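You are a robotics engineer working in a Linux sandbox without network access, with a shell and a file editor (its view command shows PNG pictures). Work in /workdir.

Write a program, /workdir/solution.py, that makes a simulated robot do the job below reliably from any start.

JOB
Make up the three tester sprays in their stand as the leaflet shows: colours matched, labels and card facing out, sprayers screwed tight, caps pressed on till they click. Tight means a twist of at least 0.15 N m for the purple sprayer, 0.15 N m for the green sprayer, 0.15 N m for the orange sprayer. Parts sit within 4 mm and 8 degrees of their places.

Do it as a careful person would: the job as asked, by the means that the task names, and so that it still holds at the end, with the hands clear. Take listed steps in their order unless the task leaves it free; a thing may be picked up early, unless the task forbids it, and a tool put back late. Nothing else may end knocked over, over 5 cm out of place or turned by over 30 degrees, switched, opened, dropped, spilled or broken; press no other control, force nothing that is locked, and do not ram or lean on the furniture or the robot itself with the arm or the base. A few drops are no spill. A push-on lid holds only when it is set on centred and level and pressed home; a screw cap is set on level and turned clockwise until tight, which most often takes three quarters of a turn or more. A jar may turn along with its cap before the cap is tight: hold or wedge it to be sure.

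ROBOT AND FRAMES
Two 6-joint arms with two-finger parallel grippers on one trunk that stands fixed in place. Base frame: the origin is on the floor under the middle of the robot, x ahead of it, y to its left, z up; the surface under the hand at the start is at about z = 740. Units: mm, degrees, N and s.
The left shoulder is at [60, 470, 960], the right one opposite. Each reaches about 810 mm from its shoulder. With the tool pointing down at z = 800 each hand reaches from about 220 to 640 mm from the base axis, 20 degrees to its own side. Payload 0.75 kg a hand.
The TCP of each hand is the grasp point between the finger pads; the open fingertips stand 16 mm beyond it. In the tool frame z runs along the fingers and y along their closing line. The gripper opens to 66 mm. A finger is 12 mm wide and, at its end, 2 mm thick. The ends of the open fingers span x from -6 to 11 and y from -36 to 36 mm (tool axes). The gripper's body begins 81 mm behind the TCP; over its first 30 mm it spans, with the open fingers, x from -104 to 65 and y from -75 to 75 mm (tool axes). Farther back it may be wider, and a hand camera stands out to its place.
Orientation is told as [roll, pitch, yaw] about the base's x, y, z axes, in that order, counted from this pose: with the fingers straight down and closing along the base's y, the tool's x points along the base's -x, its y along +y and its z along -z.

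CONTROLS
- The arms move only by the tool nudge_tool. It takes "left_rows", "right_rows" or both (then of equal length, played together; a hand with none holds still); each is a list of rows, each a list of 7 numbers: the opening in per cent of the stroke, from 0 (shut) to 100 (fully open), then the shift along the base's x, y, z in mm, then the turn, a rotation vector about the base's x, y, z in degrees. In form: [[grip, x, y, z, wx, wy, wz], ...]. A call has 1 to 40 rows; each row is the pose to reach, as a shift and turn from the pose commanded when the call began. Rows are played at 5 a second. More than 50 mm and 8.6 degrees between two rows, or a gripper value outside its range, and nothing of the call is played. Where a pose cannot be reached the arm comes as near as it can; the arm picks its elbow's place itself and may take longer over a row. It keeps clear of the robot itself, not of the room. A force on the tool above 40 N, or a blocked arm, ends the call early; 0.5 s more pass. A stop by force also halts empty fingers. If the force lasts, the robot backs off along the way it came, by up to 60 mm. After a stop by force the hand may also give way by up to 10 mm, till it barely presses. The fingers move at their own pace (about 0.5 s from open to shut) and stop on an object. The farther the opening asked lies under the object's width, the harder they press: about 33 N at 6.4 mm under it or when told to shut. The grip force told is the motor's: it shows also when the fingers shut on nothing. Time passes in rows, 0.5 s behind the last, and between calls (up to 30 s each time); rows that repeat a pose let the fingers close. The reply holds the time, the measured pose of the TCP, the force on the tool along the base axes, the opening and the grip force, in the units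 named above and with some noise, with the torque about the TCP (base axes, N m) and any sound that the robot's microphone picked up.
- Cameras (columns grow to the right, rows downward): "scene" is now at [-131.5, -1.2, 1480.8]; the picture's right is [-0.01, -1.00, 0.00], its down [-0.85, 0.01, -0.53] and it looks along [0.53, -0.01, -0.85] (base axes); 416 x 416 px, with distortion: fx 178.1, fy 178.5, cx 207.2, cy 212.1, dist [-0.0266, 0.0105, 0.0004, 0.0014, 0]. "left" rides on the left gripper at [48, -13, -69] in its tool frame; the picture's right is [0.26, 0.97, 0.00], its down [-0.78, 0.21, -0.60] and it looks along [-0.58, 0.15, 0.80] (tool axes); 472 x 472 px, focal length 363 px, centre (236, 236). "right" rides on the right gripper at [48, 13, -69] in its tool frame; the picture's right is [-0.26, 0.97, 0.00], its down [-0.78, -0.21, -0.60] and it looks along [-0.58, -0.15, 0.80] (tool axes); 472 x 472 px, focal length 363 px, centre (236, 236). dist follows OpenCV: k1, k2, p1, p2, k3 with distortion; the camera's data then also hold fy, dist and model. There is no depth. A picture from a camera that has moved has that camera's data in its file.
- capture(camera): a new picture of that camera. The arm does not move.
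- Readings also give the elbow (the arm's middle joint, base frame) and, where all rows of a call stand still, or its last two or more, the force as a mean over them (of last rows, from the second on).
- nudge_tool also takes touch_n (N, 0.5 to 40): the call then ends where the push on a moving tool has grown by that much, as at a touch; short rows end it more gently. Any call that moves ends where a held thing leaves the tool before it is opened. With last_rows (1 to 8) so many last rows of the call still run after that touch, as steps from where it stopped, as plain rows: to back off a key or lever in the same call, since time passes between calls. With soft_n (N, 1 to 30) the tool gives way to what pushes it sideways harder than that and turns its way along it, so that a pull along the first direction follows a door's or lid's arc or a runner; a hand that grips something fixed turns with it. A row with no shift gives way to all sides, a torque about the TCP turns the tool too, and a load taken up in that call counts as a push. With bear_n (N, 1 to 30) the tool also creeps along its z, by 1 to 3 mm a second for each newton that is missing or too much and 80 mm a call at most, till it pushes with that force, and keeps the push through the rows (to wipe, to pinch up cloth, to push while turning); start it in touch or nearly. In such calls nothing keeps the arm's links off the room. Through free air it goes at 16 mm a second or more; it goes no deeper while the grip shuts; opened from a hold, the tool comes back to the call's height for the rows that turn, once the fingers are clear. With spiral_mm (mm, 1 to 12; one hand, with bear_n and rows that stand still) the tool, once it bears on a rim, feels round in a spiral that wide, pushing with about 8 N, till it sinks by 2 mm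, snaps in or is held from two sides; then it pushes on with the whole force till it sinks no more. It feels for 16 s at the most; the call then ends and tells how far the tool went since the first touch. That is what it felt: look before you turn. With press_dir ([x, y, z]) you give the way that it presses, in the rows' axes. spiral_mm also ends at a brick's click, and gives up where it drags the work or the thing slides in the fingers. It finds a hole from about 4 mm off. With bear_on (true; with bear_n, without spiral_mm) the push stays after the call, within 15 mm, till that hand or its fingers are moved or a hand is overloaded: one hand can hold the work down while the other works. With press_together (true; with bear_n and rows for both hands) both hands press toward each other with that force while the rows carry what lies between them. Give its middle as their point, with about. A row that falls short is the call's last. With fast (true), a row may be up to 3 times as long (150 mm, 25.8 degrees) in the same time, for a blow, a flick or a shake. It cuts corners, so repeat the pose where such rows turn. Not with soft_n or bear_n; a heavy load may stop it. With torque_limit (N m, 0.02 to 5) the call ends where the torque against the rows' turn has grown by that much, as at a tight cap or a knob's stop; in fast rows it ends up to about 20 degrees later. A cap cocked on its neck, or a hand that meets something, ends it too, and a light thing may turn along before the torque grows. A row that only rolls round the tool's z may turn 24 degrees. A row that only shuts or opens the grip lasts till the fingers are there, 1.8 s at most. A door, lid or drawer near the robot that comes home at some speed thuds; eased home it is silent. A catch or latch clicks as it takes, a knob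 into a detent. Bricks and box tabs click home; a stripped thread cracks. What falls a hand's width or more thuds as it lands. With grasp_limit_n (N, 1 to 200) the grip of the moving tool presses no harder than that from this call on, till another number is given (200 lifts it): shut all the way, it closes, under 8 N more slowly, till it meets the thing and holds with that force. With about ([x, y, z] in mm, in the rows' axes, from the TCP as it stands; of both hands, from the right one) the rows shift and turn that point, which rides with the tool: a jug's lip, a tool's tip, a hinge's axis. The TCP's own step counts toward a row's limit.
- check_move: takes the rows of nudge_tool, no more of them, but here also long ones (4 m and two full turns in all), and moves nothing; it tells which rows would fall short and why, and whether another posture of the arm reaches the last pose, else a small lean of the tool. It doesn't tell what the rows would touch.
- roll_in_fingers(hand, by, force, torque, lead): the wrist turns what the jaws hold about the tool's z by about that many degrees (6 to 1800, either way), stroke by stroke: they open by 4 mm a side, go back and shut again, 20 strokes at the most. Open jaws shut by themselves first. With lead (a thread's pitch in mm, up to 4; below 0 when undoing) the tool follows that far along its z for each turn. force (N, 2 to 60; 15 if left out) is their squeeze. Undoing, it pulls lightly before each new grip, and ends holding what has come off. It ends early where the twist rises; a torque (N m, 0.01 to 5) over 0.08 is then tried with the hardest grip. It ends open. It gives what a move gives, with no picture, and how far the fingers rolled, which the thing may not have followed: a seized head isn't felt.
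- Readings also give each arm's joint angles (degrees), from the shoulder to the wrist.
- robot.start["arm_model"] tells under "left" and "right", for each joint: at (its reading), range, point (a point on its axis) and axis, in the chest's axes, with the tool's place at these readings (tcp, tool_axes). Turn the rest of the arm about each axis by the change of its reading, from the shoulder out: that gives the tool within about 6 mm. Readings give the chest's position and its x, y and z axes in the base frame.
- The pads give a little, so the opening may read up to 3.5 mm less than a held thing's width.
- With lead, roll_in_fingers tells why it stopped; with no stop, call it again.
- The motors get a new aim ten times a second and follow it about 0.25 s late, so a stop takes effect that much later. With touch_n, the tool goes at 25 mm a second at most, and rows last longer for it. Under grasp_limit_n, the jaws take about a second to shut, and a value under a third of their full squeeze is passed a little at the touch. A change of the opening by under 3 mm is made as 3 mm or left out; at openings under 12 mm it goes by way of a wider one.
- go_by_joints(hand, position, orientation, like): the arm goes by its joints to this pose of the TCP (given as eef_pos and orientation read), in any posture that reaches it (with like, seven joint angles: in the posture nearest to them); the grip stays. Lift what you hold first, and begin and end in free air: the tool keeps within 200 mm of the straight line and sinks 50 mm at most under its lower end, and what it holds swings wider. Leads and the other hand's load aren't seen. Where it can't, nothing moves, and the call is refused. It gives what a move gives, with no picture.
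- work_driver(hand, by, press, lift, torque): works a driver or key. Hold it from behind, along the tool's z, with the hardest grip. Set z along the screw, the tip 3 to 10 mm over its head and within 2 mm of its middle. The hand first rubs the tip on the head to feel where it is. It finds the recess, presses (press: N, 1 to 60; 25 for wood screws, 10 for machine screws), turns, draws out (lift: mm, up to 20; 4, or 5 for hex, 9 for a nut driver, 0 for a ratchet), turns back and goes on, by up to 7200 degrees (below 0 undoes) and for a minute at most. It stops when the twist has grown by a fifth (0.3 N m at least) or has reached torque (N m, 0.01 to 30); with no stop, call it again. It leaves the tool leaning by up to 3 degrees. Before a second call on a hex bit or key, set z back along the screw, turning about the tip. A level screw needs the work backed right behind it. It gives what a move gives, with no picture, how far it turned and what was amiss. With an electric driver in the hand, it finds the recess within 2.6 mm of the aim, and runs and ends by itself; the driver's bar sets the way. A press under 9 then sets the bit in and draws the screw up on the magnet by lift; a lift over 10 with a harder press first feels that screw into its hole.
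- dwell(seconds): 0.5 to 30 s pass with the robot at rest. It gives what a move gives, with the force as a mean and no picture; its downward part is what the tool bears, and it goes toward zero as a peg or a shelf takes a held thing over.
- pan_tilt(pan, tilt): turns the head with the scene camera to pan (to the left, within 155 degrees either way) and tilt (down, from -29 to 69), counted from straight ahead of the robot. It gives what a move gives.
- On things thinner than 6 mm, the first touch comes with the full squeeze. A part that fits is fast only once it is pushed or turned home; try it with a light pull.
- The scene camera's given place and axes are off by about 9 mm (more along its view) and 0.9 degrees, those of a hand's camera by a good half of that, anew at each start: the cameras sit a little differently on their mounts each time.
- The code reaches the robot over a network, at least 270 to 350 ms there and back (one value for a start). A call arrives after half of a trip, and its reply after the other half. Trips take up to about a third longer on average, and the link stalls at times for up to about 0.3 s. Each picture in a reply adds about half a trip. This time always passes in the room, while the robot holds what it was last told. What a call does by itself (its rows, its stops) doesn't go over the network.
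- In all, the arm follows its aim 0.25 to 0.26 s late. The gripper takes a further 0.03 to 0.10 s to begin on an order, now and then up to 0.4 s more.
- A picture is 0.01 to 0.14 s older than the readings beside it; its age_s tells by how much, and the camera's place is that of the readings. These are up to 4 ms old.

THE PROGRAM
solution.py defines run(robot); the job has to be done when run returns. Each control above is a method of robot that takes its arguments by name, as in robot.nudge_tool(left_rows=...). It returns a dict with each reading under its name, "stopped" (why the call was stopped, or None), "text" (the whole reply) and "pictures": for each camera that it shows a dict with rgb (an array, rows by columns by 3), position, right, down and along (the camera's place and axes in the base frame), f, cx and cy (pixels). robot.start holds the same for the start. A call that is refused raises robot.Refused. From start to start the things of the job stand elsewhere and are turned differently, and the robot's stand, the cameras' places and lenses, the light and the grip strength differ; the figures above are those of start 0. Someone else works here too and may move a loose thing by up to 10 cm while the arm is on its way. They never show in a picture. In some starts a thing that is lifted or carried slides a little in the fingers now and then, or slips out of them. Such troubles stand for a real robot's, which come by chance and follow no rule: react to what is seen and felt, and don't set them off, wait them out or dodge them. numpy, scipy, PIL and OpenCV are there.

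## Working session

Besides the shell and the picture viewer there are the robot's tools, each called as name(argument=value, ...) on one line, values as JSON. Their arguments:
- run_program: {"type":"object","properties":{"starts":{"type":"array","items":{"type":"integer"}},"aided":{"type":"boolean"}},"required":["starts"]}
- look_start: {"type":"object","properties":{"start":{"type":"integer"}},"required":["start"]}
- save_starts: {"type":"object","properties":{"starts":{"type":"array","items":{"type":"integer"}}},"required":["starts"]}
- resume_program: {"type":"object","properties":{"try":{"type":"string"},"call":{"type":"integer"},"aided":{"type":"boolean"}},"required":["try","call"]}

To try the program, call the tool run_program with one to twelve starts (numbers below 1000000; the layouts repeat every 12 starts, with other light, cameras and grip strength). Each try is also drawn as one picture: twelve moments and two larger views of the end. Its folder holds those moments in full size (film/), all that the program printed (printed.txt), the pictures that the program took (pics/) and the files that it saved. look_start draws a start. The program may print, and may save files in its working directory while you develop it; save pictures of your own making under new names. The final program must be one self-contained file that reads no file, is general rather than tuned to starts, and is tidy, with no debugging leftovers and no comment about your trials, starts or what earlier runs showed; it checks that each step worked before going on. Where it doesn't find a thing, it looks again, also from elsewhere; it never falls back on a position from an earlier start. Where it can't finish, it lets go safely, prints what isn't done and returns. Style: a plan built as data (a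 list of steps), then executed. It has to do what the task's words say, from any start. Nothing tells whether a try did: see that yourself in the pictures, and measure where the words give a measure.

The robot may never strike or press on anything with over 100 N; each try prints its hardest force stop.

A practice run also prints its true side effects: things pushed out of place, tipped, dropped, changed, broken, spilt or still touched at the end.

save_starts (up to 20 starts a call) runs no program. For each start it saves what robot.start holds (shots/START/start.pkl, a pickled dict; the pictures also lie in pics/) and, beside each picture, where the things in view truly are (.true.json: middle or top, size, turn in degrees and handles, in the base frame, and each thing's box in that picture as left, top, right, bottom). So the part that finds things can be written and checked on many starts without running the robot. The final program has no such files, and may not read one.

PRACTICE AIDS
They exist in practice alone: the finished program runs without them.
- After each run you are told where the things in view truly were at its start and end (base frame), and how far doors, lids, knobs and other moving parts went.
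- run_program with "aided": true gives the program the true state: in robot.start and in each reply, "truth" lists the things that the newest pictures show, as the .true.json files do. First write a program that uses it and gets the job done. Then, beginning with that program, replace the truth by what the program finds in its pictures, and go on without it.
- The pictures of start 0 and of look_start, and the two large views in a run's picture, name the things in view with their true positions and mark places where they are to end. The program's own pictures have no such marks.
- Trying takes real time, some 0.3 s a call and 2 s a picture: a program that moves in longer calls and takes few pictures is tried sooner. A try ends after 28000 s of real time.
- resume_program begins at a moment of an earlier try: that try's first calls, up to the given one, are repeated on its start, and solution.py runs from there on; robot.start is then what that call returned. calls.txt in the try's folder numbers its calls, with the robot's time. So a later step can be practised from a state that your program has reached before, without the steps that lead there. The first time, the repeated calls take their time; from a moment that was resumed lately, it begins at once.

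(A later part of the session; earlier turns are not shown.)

run_program(starts=[108,109,110,111,112,113,114,115,116,117,118,119], aided=true)

```text
start 108: the program ran to its end; ended at 2433 s after 1250 calls; force stops 0; side effects: none; picture: runs/026_start108/film.png
truly, at the start (base frame, mm): lavender tester bottle middle [491.0, 128.0, 786.0], turned -134.0 degrees; purple scent cartridge middle [634.0, -178.0, 762.0], turned -17.0 degrees; lime tester bottle middle [613.0, 231.0, 786.0], turned 11.0 degrees; green scent cartridge middle [434.0, -247.0, 762.0], turned 145.0 degrees; sandal tester bottle middle [399.0, 222.0, 786.0], turned 84.0 degrees; orange scent cartridge middle [649.0, 50.0, 762.0], turned -148.0 degrees; tester card middle [449.0, -60.0, 772.0], turned -90.0 degrees; purple sprayer middle [381.0, -147.0, 756.0], turned -90.0 degrees; purple spray cap middle [428.0, 46.0, 752.0], turned -85.0 degrees; green sprayer middle [507.0, -419.0, 756.0], turned 109.0 degrees; green spray cap middle [332.0, 37.0, 752.0], turned 60.0 degrees; orange sprayer middle [481.0, -164.0, 756.0], turned -145.0 degrees; orange spray cap middle [311.0, -34.0, 752.0], turned -178.0 degrees; trial floor cleaner bottle middle [465.0, 360.0, 813.0], turned -55.0 degrees; trial bathroom cleaner bottle middle [545.0, 360.0, 813.0], turned 80.0 degrees
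truly, at the end (base frame, mm): lavender tester bottle middle [550.0, 15.0, 792.0], turned -92.0 degrees; lime tester bottle middle [549.0, -60.0, 792.0], turned -92.0 degrees; sandal tester bottle middle [550.0, -134.0, 792.0], turned -93.0 degrees; tester card middle [601.0, -59.0, 852.0], turned -90.0 degrees; purple sprayer middle [550.0, 15.0, 819.0], turned 7.0 degrees; purple spray cap middle [550.0, 15.0, 863.0], turned -115.0 degrees; green sprayer middle [549.0, -60.0, 819.0], turned -4.0 degrees; green spray cap middle [549.0, -60.0, 863.0], turned 46.0 degrees; orange sprayer middle [550.0, -134.0, 819.0], turned -12.0 degrees; orange spray cap middle [550.0, -134.0, 863.0], turned 139.0 degrees; trial floor cleaner bottle middle [465.0, 360.0, 813.0], turned -55.0 degrees; trial toilet cleaner price card middle [452.0, 492.0, 770.0], turned -90.0 degrees; trial floor cleaner price card middle [452.0, 584.0, 770.0], turned -90.0 degrees; trial bathroom cleaner bottle middle [545.0, 360.0, 813.0], turned 80.0 degrees; trial bathroom cleaner price card middle [452.0, 676.0, 770.0], turned -90.0 degrees; trial toilet cleaner bottle middle [630.0, 356.0, 815.0], turned -115.0 degrees
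UNDONE [] setbacks 0

start 109: the program ran to its end; ended at 2003 s after 1049 calls; force stops 0; side effects: none; picture: runs/026_start109/film.png
truly, at the start (base frame, mm): lavender tester bottle middle [610.0, 178.0, 786.0], turned -99.0 degrees; purple scent cartridge middle [389.0, 5.0, 762.0], turned 111.0 degrees; lime tester bottle middle [451.0, 224.0, 786.0], turned -125.0 degrees; green scent cartridge middle [332.0, -119.0, 762.0], turned -30.0 degrees; sandal tester bottle middle [529.0, 142.0, 786.0], turned -134.0 degrees; orange scent cartridge middle [611.0, -398.0, 762.0], turned 72.0 degrees; tester card middle [449.0, -60.0, 772.0], turned -90.0 degrees; purple sprayer middle [641.0, -269.0, 756.0], turned 26.0 degrees; purple spray cap middle [455.0, -150.0, 752.0], turned 111.0 degrees; green sprayer middle [498.0, -386.0, 756.0], turned 143.0 degrees; green spray cap middle [685.0, 229.0, 752.0], turned -114.0 degrees; orange sprayer middle [564.0, -76.0, 783.0], turned 83.0 degrees; orange spray cap middle [444.0, -204.0, 752.0], turned -27.0 degrees; trial floor cleaner bottle middle [465.0, 360.0, 813.0], turned -55.0 degrees; trial bathroom cleaner bottle middle [545.0, 360.0, 813.0], turned 80.0 degrees; trial toilet cleaner bottle middle [630.0, 356.0, 815.0], turned -115.0 degrees
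truly, at the end (base frame, mm): lavender tester bottle middle [550.0, 15.0, 792.0], turned -92.0 degrees; lime tester bottle middle [550.0, -60.0, 792.0], turned -93.0 degrees; sandal tester bottle middle [550.0, -135.0, 792.0], turned -92.0 degrees; tester card middle [601.0, -58.0, 852.0], turned -90.0 degrees; purple sprayer middle [550.0, 15.0, 819.0], turned -62.0 degrees; purple spray cap middle [550.0, 15.0, 863.0], turned 66.0 degrees; green sprayer middle [550.0, -60.0, 819.0], turned -1.0 degrees; green spray cap middle [550.0, -60.0, 863.0], turned -173.0 degrees; orange sprayer middle [550.0, -135.0, 819.0], turned 32.0 degrees; orange spray cap middle [550.0, -135.0, 863.0], turned -1.0 degrees; trial floor cleaner bottle middle [465.0, 360.0, 813.0], turned -55.0 degrees; trial toilet cleaner price card middle [452.0, 492.0, 770.0], turned -90.0 degrees; trial floor cleaner price card middle [452.0, 584.0, 770.0], turned -90.0 degrees; trial bathroom cleaner bottle middle [545.0, 360.0, 813.0], turned 80.0 degrees; trial bathroom cleaner price card middle [452.0, 676.0, 770.0], turned -90.0 degrees; trial toilet cleaner bottle middle [630.0, 356.0, 815.0], turned -115.0 degrees
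UNDONE [] setbacks 0

start 110: the program ran to its end; ended at 2338 s after 1203 calls; force stops 0; side effects: none; picture: runs/026_start110/film.png
truly, at the start (base frame, mm): lavender tester bottle middle [520.0, 157.0, 786.0], turned 71.0 degrees; purple scent cartridge middle [404.0, -147.0, 762.0], turned 154.0 degrees; lime tester bottle middle [604.0, 134.0, 786.0], turned 86.0 degrees; green scent cartridge middle [656.0, -155.0, 762.0], turned 81.0 degrees; sandal tester bottle middle [417.0, 142.0, 786.0], turned 108.0 degrees; orange scent cartridge middle [510.0, -390.0, 762.0], turned -168.0 degrees; tester card middle [449.0, -60.0, 772.0], turned -90.0 degrees; purple sprayer middle [478.0, -201.0, 756.0], turned 148.0 degrees; purple spray cap middle [360.0, -40.0, 752.0], turned 103.0 degrees; green sprayer middle [675.0, -352.0, 756.0], turned -125.0 degrees; green spray cap middle [493.0, 57.0, 752.0], turned 172.0 degrees; orange sprayer middle [360.0, -95.0, 756.0], turned 179.0 degrees; orange spray cap middle [372.0, 45.0, 752.0], turned -164.0 degrees; trial floor cleaner bottle middle [465.0, 360.0, 813.0], turned -55.0 degrees
truly, at the end (base frame, mm): lavender tester bottle middle [550.0, 15.0, 792.0], turned -93.0 degrees; lime tester bottle middle [550.0, -60.0, 792.0], turned -93.0 degrees; sandal tester bottle middle [550.0, -135.0, 792.0], turned -93.0 degrees; tester card middle [601.0, -59.0, 852.0], turned -90.0 degrees; purple sprayer middle [550.0, 15.0, 819.0], turned -6.0 degrees; purple spray cap middle [550.0, 15.0, 863.0], turned 90.0 degrees; green sprayer middle [550.0, -60.0, 819.0], turned -25.0 degrees; green spray cap middle [550.0, -60.0, 863.0], turned 166.0 degrees; orange sprayer middle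 [550.0, -135.0, 819.0], turned -37.0 degrees; orange spray cap middle [550.0, -135.0, 863.0], turned 173.0 degrees; trial floor cleaner bottle middle [465.0, 360.0, 813.0], turned -55.0 degrees; trial toilet cleaner price card middle [452.0, 492.0, 770.0], turned -90.0 degrees; trial floor cleaner price card middle [452.0, 584.0, 770.0], turned -90.0 degrees; trial bathroom cleaner bottle middle [545.0, 360.0, 813.0], turned 80.0 degrees; trial bathroom cleaner price card middle [452.0, 676.0, 770.0], turned -90.0 degrees; trial toilet cleaner bottle middle [630.0, 356.0, 815.0], turned -115.0 degrees
UNDONE [] setbacks 1

start 111: the program ran to its end; ended at 2322 s after 1144 calls; force stops 0; side effects: none; picture: runs/026_start111/film.png
truly, at the start (base frame, mm): lavender tester bottle middle [304.0, -175.0, 786.0], turned -141.0 degrees; purple scent cartridge middle [488.0, 48.0, 762.0], turned -64.0 degrees; lime tester bottle middle [603.0, 7.0, 786.0], turned 102.0 degrees; green scent cartridge middle [620.0, -270.0, 762.0], turned -64.0 degrees; sandal tester bottle middle [326.0, -46.0, 786.0], turned 67.0 degrees; orange scent cartridge middle [301.0, -273.0, 762.0], turned -111.0 degrees; tester card middle [399.0, -110.0, 772.0], turned -90.0 degrees; purple sprayer middle [416.0, -231.0, 756.0], turned -16.0 degrees; purple spray cap middle [579.0, 101.0, 752.0], turned 89.0 degrees; green sprayer middle [666.0, -175.0, 776.0], turned 136.0 degrees; green spray cap middle [405.0, 25.0, 752.0], turned 118.0 degrees; orange sprayer middle [601.0, -142.0, 756.0], turned 153.0 degrees; orange spray cap middle [395.0, 112.0, 752.0], turned 129.0 degrees; trial floor cleaner bottle middle [415.0, 310.0, 813.0], turned -55.0 degrees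; trial bathroom cleaner bottle middle [495.0, 310.0, 813.0], turned 80.0 degrees; trial toilet cleaner bottle middle [580.0, 306.0, 815.0], turned -115.0 degrees
truly, at the end (base frame, mm): lavender tester bottle middle [499.0, -36.0, 792.0], turned -90.0 degrees; lime tester bottle middle [500.0, -111.0, 792.0], turned -91.0 degrees; sandal tester bottle middle [500.0, -185.0, 792.0], turned -93.0 degrees; tester card middle [551.0, -109.0, 852.0], turned -90.0 degrees; purple sprayer middle [499.0, -36.0, 819.0], turned -49.0 degrees; purple spray cap middle [499.0, -36.0, 863.0], turned 47.0 degrees; green sprayer middle [500.0, -111.0, 819.0], turned 56.0 degrees; green spray cap middle [500.0, -111.0, 863.0], turned 88.0 degrees; orange sprayer middle [500.0, -185.0, 819.0], turned 88.0 degrees; orange spray cap middle [500.0, -185.0, 863.0], turned 135.0 degrees; trial toilet cleaner price card middle [402.0, 442.0, 770.0], turned -90.0 degrees; trial floor cleaner price card middle [402.0, 534.0, 770.0], turned -90.0 degrees; trial floor cleaner bottle middle [415.0, 310.0, 813.0], turned -55.0 degrees; trial bathroom cleaner price card middle [402.0, 626.0, 770.0], turned -90.0 degrees; trial bathroom cleaner bottle middle [495.0, 310.0, 813.0], turned 80.0 degrees; trial disinfectant price card middle [404.0, 718.0, 770.0], turned -90.0 degrees
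UNDONE [] setbacks 2

start 112: the program ran to its end; ended at 2231 s after 1151 calls; force stops 0; side effects: none; picture: runs/026_start112/film.png
truly, at the start (base frame, mm): lavender tester bottle middle [473.0, 133.0, 786.0], turned -168.0 degrees; purple scent cartridge middle [319.0, -49.0, 762.0], turned -128.0 degrees; lime tester bottle middle [694.0, 226.0, 786.0], turned -108.0 degrees; green scent cartridge middle [600.0, -316.0, 762.0], turned 22.0 degrees; sandal tester bottle middle [581.0, 72.0, 786.0], turned 106.0 degrees; orange scent cartridge middle [572.0, -197.0, 749.0], turned -97.0 degrees; tester card middle [399.0, -60.0, 772.0], turned -90.0 degrees; purple sprayer middle [399.0, -155.0, 756.0], turned -2.0 degrees; purple spray cap middle [326.0, 43.0, 752.0], turned -103.0 degrees; green sprayer middle [518.0, -206.0, 760.0], turned -37.0 degrees; green spray cap middle [461.0, 225.0, 752.0], turned 156.0 degrees; orange sprayer middle [484.0, -22.0, 781.0], turned 90.0 degrees; orange spray cap middle [514.0, 243.0, 752.0], turned 163.0 degrees; trial floor cleaner bottle middle [415.0, 360.0, 813.0], turned -55.0 degrees; trial bathroom cleaner bottle middle [495.0, 360.0, 813.0], turned 80.0 degrees; trial toilet cleaner bottle middle [580.0, 356.0, 815.0], turned -115.0 degrees
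truly, at the end (base frame, mm): lavender tester bottle middle [500.0, 15.0, 792.0], turned -93.0 degrees; lime tester bottle middle [500.0, -60.0, 792.0], turned -93.0 degrees; sandal tester bottle middle [501.0, -134.0, 792.0], turned -92.0 degrees; tester card middle [551.0, -58.0, 852.0], turned -90.0 degrees; purple sprayer middle [500.0, 15.0, 819.0], turned -35.0 degrees; purple spray cap middle [500.0, 15.0, 863.0], turned -89.0 degrees; green sprayer middle [500.0, -60.0, 819.0], turned 15.0 degrees; green spray cap middle [500.0, -60.0, 863.0], turned 82.0 degrees; orange sprayer middle [501.0, -134.0, 819.0], turned -57.0 degrees; orange spray cap middle [501.0, -134.0, 863.0], turned 86.0 degrees; trial floor cleaner bottle middle [415.0, 360.0, 813.0], turned -55.0 degrees; trial toilet cleaner price card middle [402.0, 492.0, 770.0], turned -90.0 degrees; trial floor cleaner price card middle [402.0, 584.0, 770.0], turned -90.0 degrees; trial bathroom cleaner bottle middle [495.0, 360.0, 813.0], turned 80.0 degrees; trial bathroom cleaner price card middle [402.0, 676.0, 770.0], turned -90.0 degrees; trial toilet cleaner bottle middle [580.0, 356.0, 815.0], turned -115.0 degrees
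UNDONE [] setbacks 0

start 113: the program ran to its end; ended at 2428 s after 1307 calls; force stops 0; side effects: none; picture: runs/026_start113/film.png
truly, at the start (base frame, mm): lavender tester bottle middle [360.0, -48.0, 786.0], turned 97.0 degrees; purple scent cartridge middle [450.0, -151.0, 762.0], turned 91.0 degrees; lime tester bottle middle [683.0, 261.0, 786.0], turned -129.0 degrees; green scent cartridge middle [580.0, -204.0, 749.0], turned 166.0 degrees; sandal tester bottle middle [512.0, 101.0, 786.0], turned -86.0 degrees; orange scent cartridge middle [612.0, 92.0, 762.0], turned -60.0 degrees; tester card middle [449.0, -60.0, 772.0], turned -90.0 degrees; purple sprayer middle [354.0, -219.0, 756.0], turned 32.0 degrees; purple spray cap middle [545.0, 186.0, 752.0], turned 142.0 degrees; green sprayer middle [586.0, -352.0, 793.0], turned 170.0 degrees; green spray cap middle [482.0, 229.0, 752.0], turned 112.0 degrees; orange sprayer middle [381.0, -333.0, 756.0], turned -56.0 degrees; orange spray cap middle [459.0, 128.0, 752.0], turned -179.0 degrees; trial floor cleaner bottle middle [465.0, 360.0, 813.0], turned -55.0 degrees
truly, at the end (base frame, mm): lavender tester bottle middle [551.0, 15.0, 792.0], turned -91.0 degrees; lime tester bottle middle [550.0, -60.0, 792.0], turned -92.0 degrees; sandal tester bottle middle [551.0, -136.0, 792.0], turned -92.0 degrees; tester card middle [601.0, -59.0, 852.0], turned -90.0 degrees; purple sprayer middle [551.0, 15.0, 819.0], turned -2.0 degrees; purple spray cap middle [551.0, 15.0, 863.0], turned 170.0 degrees; green sprayer middle [550.0, -60.0, 819.0], turned 37.0 degrees; green spray cap middle [550.0, -60.0, 863.0], turned 66.0 degrees; orange sprayer middle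 [551.0, -136.0, 819.0], turned -24.0 degrees; orange spray cap middle [551.0, -136.0, 863.0], turned 119.0 degrees; trial floor cleaner bottle middle [465.0, 360.0, 813.0], turned -55.0 degrees; trial toilet cleaner price card middle [452.0, 492.0, 770.0], turned -90.0 degrees; trial floor cleaner price card middle [452.0, 584.0, 770.0], turned -90.0 degrees; trial bathroom cleaner bottle middle [545.0, 360.0, 813.0], turned 80.0 degrees; trial bathroom cleaner price card middle [452.0, 676.0, 770.0], turned -90.0 degrees; trial toilet cleaner bottle middle [630.0, 356.0, 815.0], turned -115.0 degrees
UNDONE [] setbacks 1

start 114: the program ran to its end; ended at 2121 s after 1059 calls; force stops 0; side effects: none; picture: runs/026_start114/film.png
truly, at the start (base frame, mm): lavender tester bottle middle [381.0, 191.0, 786.0], turned 25.0 degrees; purple scent cartridge middle [585.0, -221.0, 762.0], turned 88.0 degrees; lime tester bottle middle [762.0, 279.0, 786.0], turned 96.0 degrees; green scent cartridge middle [498.0, -126.0, 762.0], turned 38.0 degrees; sandal tester bottle middle [530.0, 172.0, 786.0], turned -146.0 degrees; orange scent cartridge middle [416.0, -163.0, 762.0], turned 42.0 degrees; tester card middle [449.0, -60.0, 772.0], turned -90.0 degrees; purple sprayer middle [650.0, -117.0, 756.0], turned -90.0 degrees; purple spray cap middle [424.0, 72.0, 752.0], turned 37.0 degrees; green sprayer middle [408.0, -320.0, 756.0], turned -102.0 degrees; green spray cap middle [353.0, -99.0, 752.0], turned -156.0 degrees; orange sprayer middle [348.0, -41.0, 756.0], turned -8.0 degrees; orange spray cap middle [478.0, 258.0, 752.0], turned 7.0 degrees; trial floor cleaner bottle middle [465.0, 360.0, 813.0], turned -55.0 degrees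; trial bathroom cleaner bottle middle [545.0, 360.0, 813.0], turned 80.0 degrees; trial toilet cleaner bottle middle [630.0, 356.0, 815.0], turned -115.0 degrees
truly, at the end (base frame, mm): lavender tester bottle middle [550.0, 15.0, 792.0], turned -93.0 degrees; lime tester bottle middle [550.0, -60.0, 792.0], turned -92.0 degrees; sandal tester bottle middle [550.0, -135.0, 792.0], turned -91.0 degrees; tester card middle [601.0, -59.0, 852.0], turned -90.0 degrees; purple sprayer middle [550.0, 15.0, 819.0], turned -18.0 degrees; purple spray cap middle [550.0, 15.0, 863.0], turned -4.0 degrees; green sprayer middle [550.0, -60.0, 819.0], turned -8.0 degrees; green spray cap middle [550.0, -60.0, 863.0], turned 149.0 degrees; orange sprayer middle [550.0, -135.0, 819.0], turned 53.0 degrees; orange spray cap middle [550.0, -135.0, 863.0], turned -52.0 degrees; trial floor cleaner bottle middle [465.0, 360.0, 813.0], turned -55.0 degrees; trial toilet cleaner price card middle [452.0, 492.0, 770.0], turned -90.0 degrees; trial floor cleaner price card middle [452.0, 584.0, 770.0], turned -90.0 degrees; trial bathroom cleaner bottle middle [545.0, 360.0, 813.0], turned 80.0 degrees; trial bathroom cleaner price card middle [452.0, 676.0, 770.0], turned -90.0 degrees; trial toilet cleaner bottle middle [630.0, 356.0, 815.0], turned -115.0 degrees
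UNDONE [] setbacks 0

start 115: the program ran to its end; ended at 2112 s after 1077 calls; force stops 0; side effects: none; picture: runs/026_start115/film.png
truly, at the start (base frame, mm): lavender tester bottle middle [369.0, 46.0, 786.0], turned -32.0 degrees; purple scent cartridge middle [394.0, -193.0, 762.0], turned 143.0 degrees; lime tester bottle middle [639.0, -10.0, 786.0], turned 17.0 degrees; green scent cartridge middle [476.0, -400.0, 762.0], turned -148.0 degrees; sandal tester bottle middle [528.0, 124.0, 786.0], turned -5.0 degrees; orange scent cartridge middle [659.0, -439.0, 762.0], turned -54.0 degrees; tester card middle [449.0, -60.0, 772.0], turned -90.0 degrees; purple sprayer middle [391.0, -367.0, 756.0], turned 91.0 degrees; purple spray cap middle [508.0, 260.0, 752.0], turned 11.0 degrees; green sprayer middle [306.0, -221.0, 756.0], turned -42.0 degrees; green spray cap middle [498.0, -157.0, 752.0], turned 163.0 degrees; orange sprayer middle [442.0, -302.0, 756.0], turned -78.0 degrees; orange spray cap middle [658.0, 222.0, 752.0], turned 68.0 degrees; trial floor cleaner bottle middle [465.0, 360.0, 813.0], turned -55.0 degrees; trial bathroom cleaner bottle middle [545.0, 360.0, 813.0], turned 80.0 degrees
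truly, at the end (base frame, mm): lavender tester bottle middle [551.0, 15.0, 792.0], turned -91.0 degrees; lime tester bottle middle [550.0, -60.0, 792.0], turned -92.0 degrees; sandal tester bottle middle [550.0, -135.0, 792.0], turned -91.0 degrees; tester card middle [601.0, -59.0, 852.0], turned -90.0 degrees; purple sprayer middle [551.0, 15.0, 819.0], turned 3.0 degrees; purple spray cap middle [551.0, 15.0, 863.0], turned -85.0 degrees; green sprayer middle [550.0, -60.0, 819.0], turned -7.0 degrees; green spray cap middle [550.0, -60.0, 863.0], turned -136.0 degrees; orange sprayer middle [550.0, -135.0, 819.0], turned 21.0 degrees; orange spray cap middle [550.0, -135.0, 863.0], turned -30.0 degrees; trial floor cleaner bottle middle [465.0, 360.0, 813.0], turned -55.0 degrees; trial toilet cleaner price card middle [452.0, 492.0, 770.0], turned -90.0 degrees; trial floor cleaner price card middle [452.0, 584.0, 770.0], turned -90.0 degrees; trial bathroom cleaner bottle middle [545.0, 360.0, 813.0], turned 80.0 degrees; trial bathroom cleaner price card middle [452.0, 676.0, 770.0], turned -90.0 degrees; trial toilet cleaner bottle middle [630.0, 356.0, 815.0], turned -115.0 degrees
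UNDONE [] setbacks 0

start 116: the program ran to its end; ended at 2284 s after 1203 calls; force stops 0; side effects: none; picture: runs/026_start116/film.png
truly, at the start (base frame, mm): lavender tester bottle middle [444.0, 36.0, 786.0], turned 50.0 degrees; purple scent cartridge middle [595.0, -115.0, 762.0], turned 96.0 degrees; lime tester bottle middle [677.0, 45.0, 786.0], turned -15.0 degrees; green scent cartridge middle [386.0, -333.0, 762.0], turned 26.0 degrees; sandal tester bottle middle [562.0, 97.0, 786.0], turned -100.0 degrees; orange scent cartridge middle [444.0, -255.0, 762.0], turned 127.0 degrees; tester card middle [399.0, -210.0, 772.0], turned -90.0 degrees; purple sprayer middle [590.0, -373.0, 756.0], turned -13.0 degrees; purple spray cap middle [278.0, -222.0, 752.0], turned -167.0 degrees; green sprayer middle [582.0, -330.0, 756.0], turned -18.0 degrees; green spray cap middle [359.0, -104.0, 752.0], turned 67.0 degrees; orange sprayer middle [478.0, -351.0, 756.0], turned -28.0 degrees; orange spray cap middle [291.0, -150.0, 752.0], turned 0.0 degrees; trial floor cleaner bottle middle [415.0, 210.0, 813.0], turned -55.0 degrees; trial bathroom cleaner bottle middle [495.0, 210.0, 813.0], turned 80.0 degrees; trial toilet cleaner bottle middle [580.0, 206.0, 815.0], turned -115.0 degrees
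truly, at the end (base frame, mm): lavender tester bottle middle [499.0, -136.0, 792.0], turned -91.0 degrees; lime tester bottle middle [500.0, -210.0, 792.0], turned -93.0 degrees; sandal tester bottle middle [500.0, -285.0, 792.0], turned -93.0 degrees; tester card middle [551.0, -210.0, 852.0], turned -90.0 degrees; purple sprayer middle [499.0, -136.0, 819.0], turned -44.0 degrees; purple spray cap middle [499.0, -136.0, 863.0], turned -168.0 degrees; green sprayer middle [500.0, -210.0, 819.0], turned -67.0 degrees; green spray cap middle [500.0, -210.0, 863.0], turned 54.0 degrees; orange sprayer middle [500.0, -285.0, 819.0], turned -51.0 degrees; orange spray cap middle [500.0, -285.0, 863.0], turned -31.0 degrees; trial floor cleaner price card middle [402.0, 434.0, 770.0], turned -90.0 degrees; trial bathroom cleaner price card middle [402.0, 526.0, 770.0], turned -90.0 degrees; trial toilet cleaner price card middle [402.0, 342.0, 770.0], turned -90.0 degrees; trial disinfectant price card middle [404.0, 618.0, 770.0], turned -90.0 degrees; trial floor cleaner bottle middle [415.0, 210.0, 813.0], turned -55.0 degrees; trial bathroom cleaner bottle middle [495.0, 210.0, 813.0], turned 80.0 degrees
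UNDONE [] setbacks 1

start 117: the program ran to its end; ended at 1889 s after 989 calls; force stops 0; side effects: none; picture: runs/026_start117/film.png
truly, at the start (base frame, mm): lavender tester bottle middle [321.0, 213.0, 786.0], turned 33.0 degrees; purple scent cartridge middle [526.0, -186.0, 749.0], turned 96.0 degrees; lime tester bottle middle [624.0, 130.0, 786.0], turned 51.0 degrees; green scent cartridge middle [489.0, -122.0, 762.0], turned -174.0 degrees; sandal tester bottle middle [347.0, 46.0, 786.0], turned 126.0 degrees; orange scent cartridge middle [401.0, -280.0, 762.0], turned 113.0 degrees; tester card middle [449.0, -60.0, 772.0], turned -90.0 degrees; purple sprayer middle [642.0, -176.0, 756.0], turned -68.0 degrees; purple spray cap middle [518.0, 187.0, 752.0], turned -179.0 degrees; green sprayer middle [408.0, -145.0, 756.0], turned 67.0 degrees; green spray cap middle [511.0, 132.0, 752.0], turned -11.0 degrees; orange sprayer middle [677.0, -332.0, 756.0], turned -147.0 degrees; orange spray cap middle [448.0, 52.0, 752.0], turned -131.0 degrees; trial floor cleaner bottle middle [465.0, 360.0, 813.0], turned -55.0 degrees
truly, at the end (base frame, mm): lavender tester bottle middle [550.0, 15.0, 792.0], turned -92.0 degrees; lime tester bottle middle [551.0, -60.0, 792.0], turned -91.0 degrees; sandal tester bottle middle [550.0, -135.0, 792.0], turned -93.0 degrees; tester card middle [602.0, -58.0, 852.0], turned -90.0 degrees; purple sprayer middle [550.0, 15.0, 819.0], turned -40.0 degrees; purple spray cap middle [550.0, 15.0, 863.0], turned -132.0 degrees; green sprayer middle [551.0, -60.0, 819.0], turned -23.0 degrees; green spray cap middle [551.0, -60.0, 863.0], turned -41.0 degrees; orange sprayer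 middle [550.0, -135.0, 819.0], turned -25.0 degrees; orange spray cap middle [550.0, -135.0, 863.0], turned -174.0 degrees; trial floor cleaner bottle middle [465.0, 360.0, 813.0], turned -55.0 degrees; trial toilet cleaner price card middle [452.0, 492.0, 770.0], turned -90.0 degrees; trial floor cleaner price card middle [452.0, 584.0, 770.0], turned -90.0 degrees; trial bathroom cleaner bottle middle [545.0, 360.0, 813.0], turned 80.0 degrees; trial bathroom cleaner price card middle [452.0, 676.0, 770.0], turned -90.0 degrees; trial toilet cleaner bottle middle [630.0, 356.0, 815.0], turned -115.0 degrees
UNDONE [] setbacks 0

start 118: the program ran to its end; ended at 1870 s after 952 calls; force stops 0; side effects: none; picture: runs/026_start118/film.png
truly, at the start (base frame, mm): lavender tester bottle middle [517.0, 216.0, 786.0], turned -34.0 degrees; purple scent cartridge middle [588.0, -397.0, 762.0], turned -92.0 degrees; lime tester bottle middle [506.0, 123.0, 786.0], turned 4.0 degrees; green scent cartridge middle [426.0, -418.0, 762.0], turned 90.0 degrees; sandal tester bottle middle [327.0, 126.0, 786.0], turned -37.0 degrees; orange scent cartridge middle [476.0, -374.0, 762.0], turned -113.0 degrees; tester card middle [399.0, -60.0, 772.0], turned -90.0 degrees; purple sprayer middle [486.0, -194.0, 756.0], turned 175.0 degrees; purple spray cap middle [439.0, -114.0, 752.0], turned 145.0 degrees; green sprayer middle [391.0, -268.0, 756.0], turned -79.0 degrees; green spray cap middle [342.0, 16.0, 752.0], turned -104.0 degrees; orange sprayer middle [304.0, -180.0, 756.0], turned -178.0 degrees; orange spray cap middle [391.0, 211.0, 752.0], turned -177.0 degrees; trial floor cleaner bottle middle [415.0, 360.0, 813.0], turned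 -55.0 degrees; trial bathroom cleaner bottle middle [495.0, 360.0, 813.0], turned 80.0 degrees; trial toilet cleaner bottle middle [580.0, 356.0, 815.0], turned -115.0 degrees
truly, at the end (base frame, mm): lavender tester bottle middle [501.0, 15.0, 792.0], turned -92.0 degrees; lime tester bottle middle [500.0, -60.0, 792.0], turned -93.0 degrees; sandal tester bottle middle [500.0, -135.0, 792.0], turned -93.0 degrees; tester card middle [551.0, -60.0, 852.0], turned -90.0 degrees; purple sprayer middle [501.0, 15.0, 819.0], turned 11.0 degrees; purple spray cap middle [501.0, 15.0, 863.0], turned -145.0 degrees; green sprayer middle [500.0, -60.0, 819.0], turned -3.0 degrees; green spray cap middle [500.0, -60.0, 863.0], turned -109.0 degrees; orange sprayer middle [500.0, -135.0, 819.0], turned 3.0 degrees; orange spray cap middle [500.0, -135.0, 863.0], turned 91.0 degrees; trial floor cleaner bottle middle [415.0, 360.0, 813.0], turned -55.0 degrees; trial toilet cleaner price card middle [402.0, 492.0, 770.0], turned -90.0 degrees; trial floor cleaner price card middle [402.0, 584.0, 770.0], turned -90.0 degrees; trial bathroom cleaner bottle middle [495.0, 360.0, 813.0], turned 80.0 degrees; trial bathroom cleaner price card middle [402.0, 676.0, 770.0], turned -90.0 degrees; trial toilet cleaner bottle middle [580.0, 356.0, 815.0], turned -115.0 degrees
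UNDONE [] setbacks 0

start 119: the program ran to its end; ended at 2068 s after 1090 calls; force stops 0; side effects: none; picture: runs/026_start119/film.png
truly, at the start (base frame, mm): lavender tester bottle middle [501.0, 169.0, 786.0], turned -169.0 degrees; purple scent cartridge middle [613.0, -364.0, 762.0], turned 170.0 degrees; lime tester bottle middle [544.0, 102.0, 786.0], turned -78.0 degrees; green scent cartridge middle [368.0, -270.0, 762.0], turned -115.0 degrees; sandal tester bottle middle [362.0, 68.0, 786.0], turned -142.0 degrees; orange scent cartridge middle [608.0, -169.0, 762.0], turned 3.0 degrees; tester card middle [399.0, -160.0, 772.0], turned -90.0 degrees; purple sprayer middle [482.0, -547.0, 756.0], turned 0.0 degrees; purple spray cap middle [553.0, 3.0, 752.0], turned -148.0 degrees; green sprayer middle [515.0, -316.0, 759.0], turned -112.0 degrees; orange sprayer middle [280.0, -175.0, 756.0], turned 78.0 degrees; orange spray cap middle [612.0, 142.0, 752.0], turned -108.0 degrees; trial floor cleaner bottle middle [415.0, 260.0, 813.0], turned -55.0 degrees; trial bathroom cleaner bottle middle [495.0, 260.0, 813.0], turned 80.0 degrees; trial toilet cleaner bottle middle [580.0, 256.0, 815.0], turned -115.0 degrees; trial toilet cleaner price card middle [402.0, 392.0, 770.0], turned -90.0 degrees
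truly, at the end (base frame, mm): lavender tester bottle middle [500.0, -85.0, 792.0], turned -90.0 degrees; lime tester bottle middle [500.0, -160.0, 792.0], turned -92.0 degrees; sandal tester bottle middle [501.0, -235.0, 792.0], turned -92.0 degrees; tester card middle [551.0, -159.0, 852.0], turned -90.0 degrees; purple sprayer middle [500.0, -85.0, 819.0], turned -16.0 degrees; purple spray cap middle [500.0, -85.0, 863.0], turned -162.0 degrees; green sprayer middle [500.0, -160.0, 819.0], turned -130.0 degrees; green spray cap middle [500.0, -160.0, 863.0], turned 131.0 degrees; orange sprayer middle [501.0, -235.0, 819.0], turned 68.0 degrees; orange spray cap middle [501.0, -235.0, 863.0], turned 100.0 degrees; trial floor cleaner price card middle [402.0, 484.0, 770.0], turned -90.0 degrees; trial toilet cleaner price card middle [402.0, 392.0, 770.0], turned -90.0 degrees; trial bathroom cleaner price card middle [402.0, 576.0, 770.0], turned -90.0 degrees; trial floor cleaner bottle middle [415.0, 260.0, 813.0], turned -55.0 degrees; trial disinfectant price card middle [404.0, 668.0, 770.0], turned -90.0 degrees; trial bathroom cleaner bottle middle [495.0, 260.0, 813.0], turned 80.0 degrees
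UNDONE [] setbacks 0
```

```bash
cd /workdir; for s in 110 111 113 116; do echo "--- $s"; grep -n -B4 -A3 "Setback" runs/026_start$s/out.txt | cut -c1-200; done; grep -c "lost\|regrasp" runs/026_start*/out.txt | tr '\n' ' '
```

```text
--- 110
184-[705] measure green sprayer k=0 score=0.78 moved=[-0.1 -0.   0.1  0.2 -0.1 -0.2] shift=[ 2.   1.6 -1.2] gap=30.10 TRUE mine-[-7.7 -7.9 -0.8] tilt 0/0.5 yaw 172
185-[705] seated green sprayer miss=[-0.2 -0.4  5.1] TRUE mine-[-7.7 -7.9 -0.8] tilt 0/0.5 yaw 172
186-[710] put green sprayer score=0.58 off=[2.9 0.7 4.2] lean=0.48 TRUE mine-[-6.6 -7.3 -0.6] tilt 0/0.5 yaw 172
187-[717] approach green sprayer score=0.66 latest=0.61 n=115 moved=[-0.3  1.5  0.6 -0.1  0.4 -0. ] TRUE mine-[-7.  -5.9 -0. ] tilt 0/0.4 yaw 172
188:Setback: the fingers do not get to the green sprayer.
189-== 744 recovered t=1426
190-[744] route orange sprayer cost=8.69 hand=right lean=50.00 to=[ 541.8 -142.   826. ]
191-[748] approach orange sprayer score=0.61 latest=0.58 n=121 moved=[-1.4  0.7  0.2 -0.  -1.   0.5] TRUE mine-[-10.4  -3.6  -0.4] tilt 90/89.3 yaw 179
--- 111
28-[148] approach bottle score=0.81 latest=0.80 n=93 moved=[ 1.  -0.  -0.3 -0.2 -0.4 -2.4]
29-[156] measure bottle k=1 score=0.77 moved=[ 5.5 -0.4 -4.9 -1.5  1.5 -2. ] shift=[0. 0. 0.] gap=21.30
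30-[160] measure bottle k=1 score=0.62 moved=[ -1.1  -0.2   1.4 -18.6  -0.6 -21.4] shift=[0. 0. 0.] gap=21.30
31-[163] measure bottle k=1 score=0.81 moved=[-0.4  0.8  0.4 -7.7 -0.2 -8.2] shift=[0. 0. 0.] gap=21.30
32:Setback: the left arm cannot reach there.
33-[166] measure bottle k=0 score=0.76 moved=[ 2.3 -1.5 -2.4 -0.3  1.1 -1.5] shift=[0. 0. 0.] gap=21.30
34-[174] measure bottle k=1 score=0.78 moved=[-3.2  2.4  3.6 12.1 -1.9 15.9] shift=[0. 0. 0.] gap=21.10
35-[177] measure bottle k=1 score=0.73 moved=[  2.2  -0.3  -2.4 -12.5   1.  -14.7] shift=[0. 0. 0.] gap=21.10
--
238-[976] press green cap force=10 off=[ 0.1  0.7 -3.2] felt=[-3.8, -3.2, 16.6] true=[500.0, -109.0, 863.0] y88 t1
239-== 978 click cap 1 t=1937
240-[978] route orange cap cost=7.97 hand=right lean=30.00 to=[ 500.6 -186.8  849.8]
241-[982] approach orange cap score=0.34 latest=0.00 n=59 moved=[ 0.6 -1.3 -0.1 -0.7 -0.5  0.4] TRUE mine-[35.6 87.4  0.2] tilt 0/1.2 yaw 131
242:Setback: the orange cap is not as it was.
243-== 991 recovered t=1963
244-[997] locate orange cap score=0.00 TRUE mine-[35.1 88.5  0.2] tilt 0/2.0 yaw 131
245-[1008] spotted orange cap  TRUE mine-[ 2.3 -1.6  0.8] tilt 0/0.4 yaw 131
--- 113
175-[501] down  height=7.00 off=[-0.  -0.   0.4] force=[0.5, 0.0, 1.1]
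176-[502] down  height=-2.50 off=[2.2 1.5 6.5] force=[-0.6, -1.7, 6.3]
177-[504] measure green cartridge k=0 score=0.83 moved=[-0.2 -0.4  0.4  0.1  0.1 -0.2] shift=[ 1.3  0.4 -0.3] gap=20.80 TRUE mine-[-2.2 -3.6 -0.1] tilt 1/0.8 yaw 21
178-[504] seated green cartridge miss=[1.2 1.2 4.2] TRUE mine-[-2.2 -3.6 -0.1] tilt 1/0.8 yaw 21
179:Setback: the green cartridge does not go into its place.
180-[506] measure green cartridge k=0 score=0.77 moved=[ 0.4  0.6 -0.9 -0.5  1.3  0.7] shift=[0. 0. 0.] gap=20.80 TRUE mine-[-3.1 -3.9  0.4] tilt 0/1.6 yaw 21
181-[513] measure green cartridge k=0 score=0.80 moved=[-0.3 -0.3  0.7  0.5 -1.3 -0.5] shift=[0. 0. 0.] gap=20.80 TRUE mine-[-1.9 -2.   1.2] tilt 1/1.5 yaw 52
182-[519] measure green cartridge k=0 score=0.75 moved=[ 0.1  0.1 -0.1  0.   0.1 -0. ] shift=[0. 0. 0.] gap=20.80 TRUE mine-[-1.2 -1.4  0.7] tilt 0/0.3 yaw 52
--- 116
164-[603] screwed purple sprayer rise=-0.87 lean=0.23 scores=[0.71, 0.49, 0.02, 0.02, 0.05, 0.0, 0.02, 0.08, 0.05, 0.02] TRUE mine-[-7.9 -1.1 -0.7] tilt 0/0.2 yaw -46
165-== 603 screw sprayer 0 t=1123
166-[603] route green sprayer cost=12.49 hand=right lean=70.00 to=[ 490.  -210.8  826. ] TRUE mine-[-9.3 -1.8 -0.5] tilt 90/90.4 yaw -18
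167-[608] approach green sprayer score=0.28 latest=0.04 n=141 moved=[ 1.   0.2 -1.5 -1.  -2.8 -1. ] TRUE mine-[-51.3  13.6  -2.4] tilt 90/87.4 yaw 70
168:Setback: the green sprayer is not as it was.
169-== 617 recovered t=1159
170-[623] locate green sprayer score=0.13 TRUE mine-[-50.5  10.6   1.1] tilt 90/90.4 yaw 70
171-[634] spotted green sprayer  TRUE mine-[-8.7 -2.  -1.3] tilt 90/89.9 yaw 70
runs/026_start108/out.txt:2 runs/026_start109/out.txt:0 runs/026_start110/out.txt:1 runs/026_start111/out.txt:0 runs/026_start112/out.txt:0 runs/026_start113/out.txt:0 runs/026_start114/out.txt:0 runs/026_start115/out.txt:0 runs/026_start116/out.txt:3 runs/026_start117/out.txt:0 runs/026_start118/out.txt:0 runs/026_start119/out.txt:0 
```

```bash
cd /workdir && grep -n "lost\|regrasp\|blind" runs/026_start*/out.txt | cut -c1-170; echo; sed -n 146,178p runs/026_start113/out.txt | cut -c1-175 | sed 's/ force=.*//'
```

```text
runs/026_start108/out.txt:19:[110] regrasp green bottle  TRUE mine-[-0.3  3.1 -0.3] tilt 0/0.9 yaw 31/34
runs/026_start108/out.txt:164:[502] regrasp orange cartridge  TRUE mine-[-1.8  1.   1.6] tilt 1/0.8 yaw -118
runs/026_start110/out.txt:114:[417] regrasp orange cartridge  TRUE mine-[-14.1  -8.1   2.1] tilt 1/0.7 yaw -169
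runs/026_start112/out.txt:149:[577] blind green sprayer score=0.41 gap=25.80 TRUE mine-[-3.  -5.7  0.2] tilt 102/100.7 yaw -26
runs/026_start112/out.txt:151:[581] blind green sprayer score=0.70 gap=25.80 TRUE mine-[ 0.7 -5.1  1.2] tilt 92/94.9 yaw -26
runs/026_start112/out.txt:153:[586] blind green sprayer score=0.68 gap=25.80 TRUE mine-[ 1.1 -4.9  0.9] tilt 87/89.9 yaw -33
runs/026_start112/out.txt:157:[593] blind green sprayer score=0.65 gap=25.80 TRUE mine-[ 0.7 -5.   0.6] tilt 90/91.2 yaw -28
runs/026_start116/out.txt:67:[261] regrasp purple cartridge  TRUE mine-[-9.1 -1.7  1.4] tilt 0/0.7 yaw 140
runs/026_start116/out.txt:79:[294] regrasp purple cartridge  TRUE mine-[-9.4 -1.8  1.2] tilt 0/0.5 yaw 139
runs/026_start116/out.txt:91:[327] regrasp purple cartridge  TRUE mine-[-9.6 -2.4  1.5] tilt 1/1.1 yaw 139

[450] down  height=26.00 off=[-0.8 -0.  -0.3]
[451] down  height=16.50 off=[-0.5  0.  -0.7]
[452] down  height=7.00 off=[-0.2 -0.6 -0.9]
[453] down  height=-2.50 off=[0.6 0.4 5.8]
[455] measure green cartridge k=0 score=0.79 moved=[-0.1 -0.5  0.3  0.2  0.5 -0.3] shift=[ 1.3  1.8 -0.1] gap=20.80 TRUE mine-[-2.4 -3.6  0.3] tilt 1/0.7 yaw 21
[455] seated green cartridge miss=[0.9 0.7 4.4] TRUE mine-[-2.4 -3.6  0.3] tilt 1/0.7 yaw 21
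[458] measure green cartridge k=0 score=0.78 moved=[ 0.5  0.5 -0.8 -0.3  0.5  0.4] shift=[-0.2  0.1  0.4] gap=20.80 TRUE mine-[-2.7 -4.1  0.2] tilt 1/1.1 yaw 21
[464] measure green cartridge k=0 score=0.80 moved=[ 0.1  0.  -0.1  0.1 -0.  -0.1] shift=[-0.1  0.3  0.2] gap=20.80 TRUE mine-[-2.5 -3.9  0.4] tilt 1/0.3 yaw 21
[469] down  height=32.00 off=[ 1.1 -0.4 -0.4]
[470] down  height=26.00 off=[ 0.8 -0.4 -0.3]
[471] down  height=16.50 off=[ 1.   0.  -0.4]
[472] down  height=7.00 off=[-0.2 -0.5  0.3]
[473] down  height=-2.50 off=[2.2 1.  6.5]
[475] measure green cartridge k=0 score=0.78 moved=[-0.1 -0.3  0.2  0.1 -0.1 -0.2] shift=[0.6 1.6 0.1] gap=20.80 TRUE mine-[-2.7 -4.5  0.5] tilt 1/0.8 yaw 21
[475] seated green cartridge miss=[ 1.3 -0.8  4.4] TRUE mine-[-2.7 -4.5  0.5] tilt 1/0.8 yaw 21
[478] measure green cartridge k=0 score=0.78 moved=[ 0.   0.3 -0.1 -0.2  0.   0.3] shift=[ 0.1 -0.1  0.2] gap=20.80 TRUE mine-[-3.1 -4.6 -0. ] tilt 0/0.6 yaw 21
[483] measure green cartridge k=0 score=0.80 moved=[ 0.1 -0.  -0.1  0.1  0.1 -0.1] shift=[ 0.2 -0.   0.2] gap=20.80 TRUE mine-[-2.9 -4.5 -0.3] tilt 0/0.3 yaw 21
[485] down  height=32.00 off=[ 0.1 -0.4  0.7]
[486] down  height=26.00 off=[-0.3 -0.5 -0.7]
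[487] down  height=16.50 off=[0.8 0.1 0.7]
[488] down  height=7.00 off=[ 0.6 -0.3  0.3]
[489] down  height=-2.50 off=[1.6 1.2 6.7]
[491] measure green cartridge k=0 score=0.79 moved=[-0.5 -0.3  0.8  0.  -0.3 -0.1] shift=[ 1.4  1.9 -0.1] gap=20.80 TRUE mine-[-2.5 -3.3  0.3] tilt 1/0.9 yaw 21
[491] seated green cartridge miss=[1.7 0.2 4.4] TRUE mine-[-2.5 -3.3  0.3] tilt 1/0.9 yaw 21
[494] measure green cartridge k=0 score=0.79 moved=[ 0.5  0.3 -0.8 -0.1  0.2  0.2] shift=[ 0.8 -0.   0.3] gap=20.80 TRUE mine-[-2.6 -4.1  0.1] tilt 0/0.4 yaw 21
[497] measure green cartridge k=0 score=0.79 moved=[ 0.  0. -0.  0.  0. -0.] shift=[ 0.6 -0.1  0.3] gap=20.80 TRUE mine-[-2.5 -4.9 -0.3] tilt 0/0.1 yaw 21
[498] down  height=32.00 off=[0.2 0.2 0.7]
[499] down  height=26.00 off=[-0.1 -0.1  0.2]
[500] down  height=16.50 off=[ 0.3 -0.1  0.7]
[501] down  height=7.00 off=[-0.  -0.   0.4]
[502] down  height=-2.50 off=[2.2 1.5 6.5]
[504] measure green cartridge k=0 score=0.83 moved=[-0.2 -0.4  0.4  0.1  0.1 -0.2] shift=[ 1.3  0.4 -0.3] gap=20.80 TRUE mine-[-2.2 -3.6 -0.1] tilt 1/0.8 yaw 21
[504] seated green cartridge miss=[1.2 1.2 4.2] TRUE mine-[-2.2 -3.6 -0.1] tilt 1/0.8 yaw 21
```

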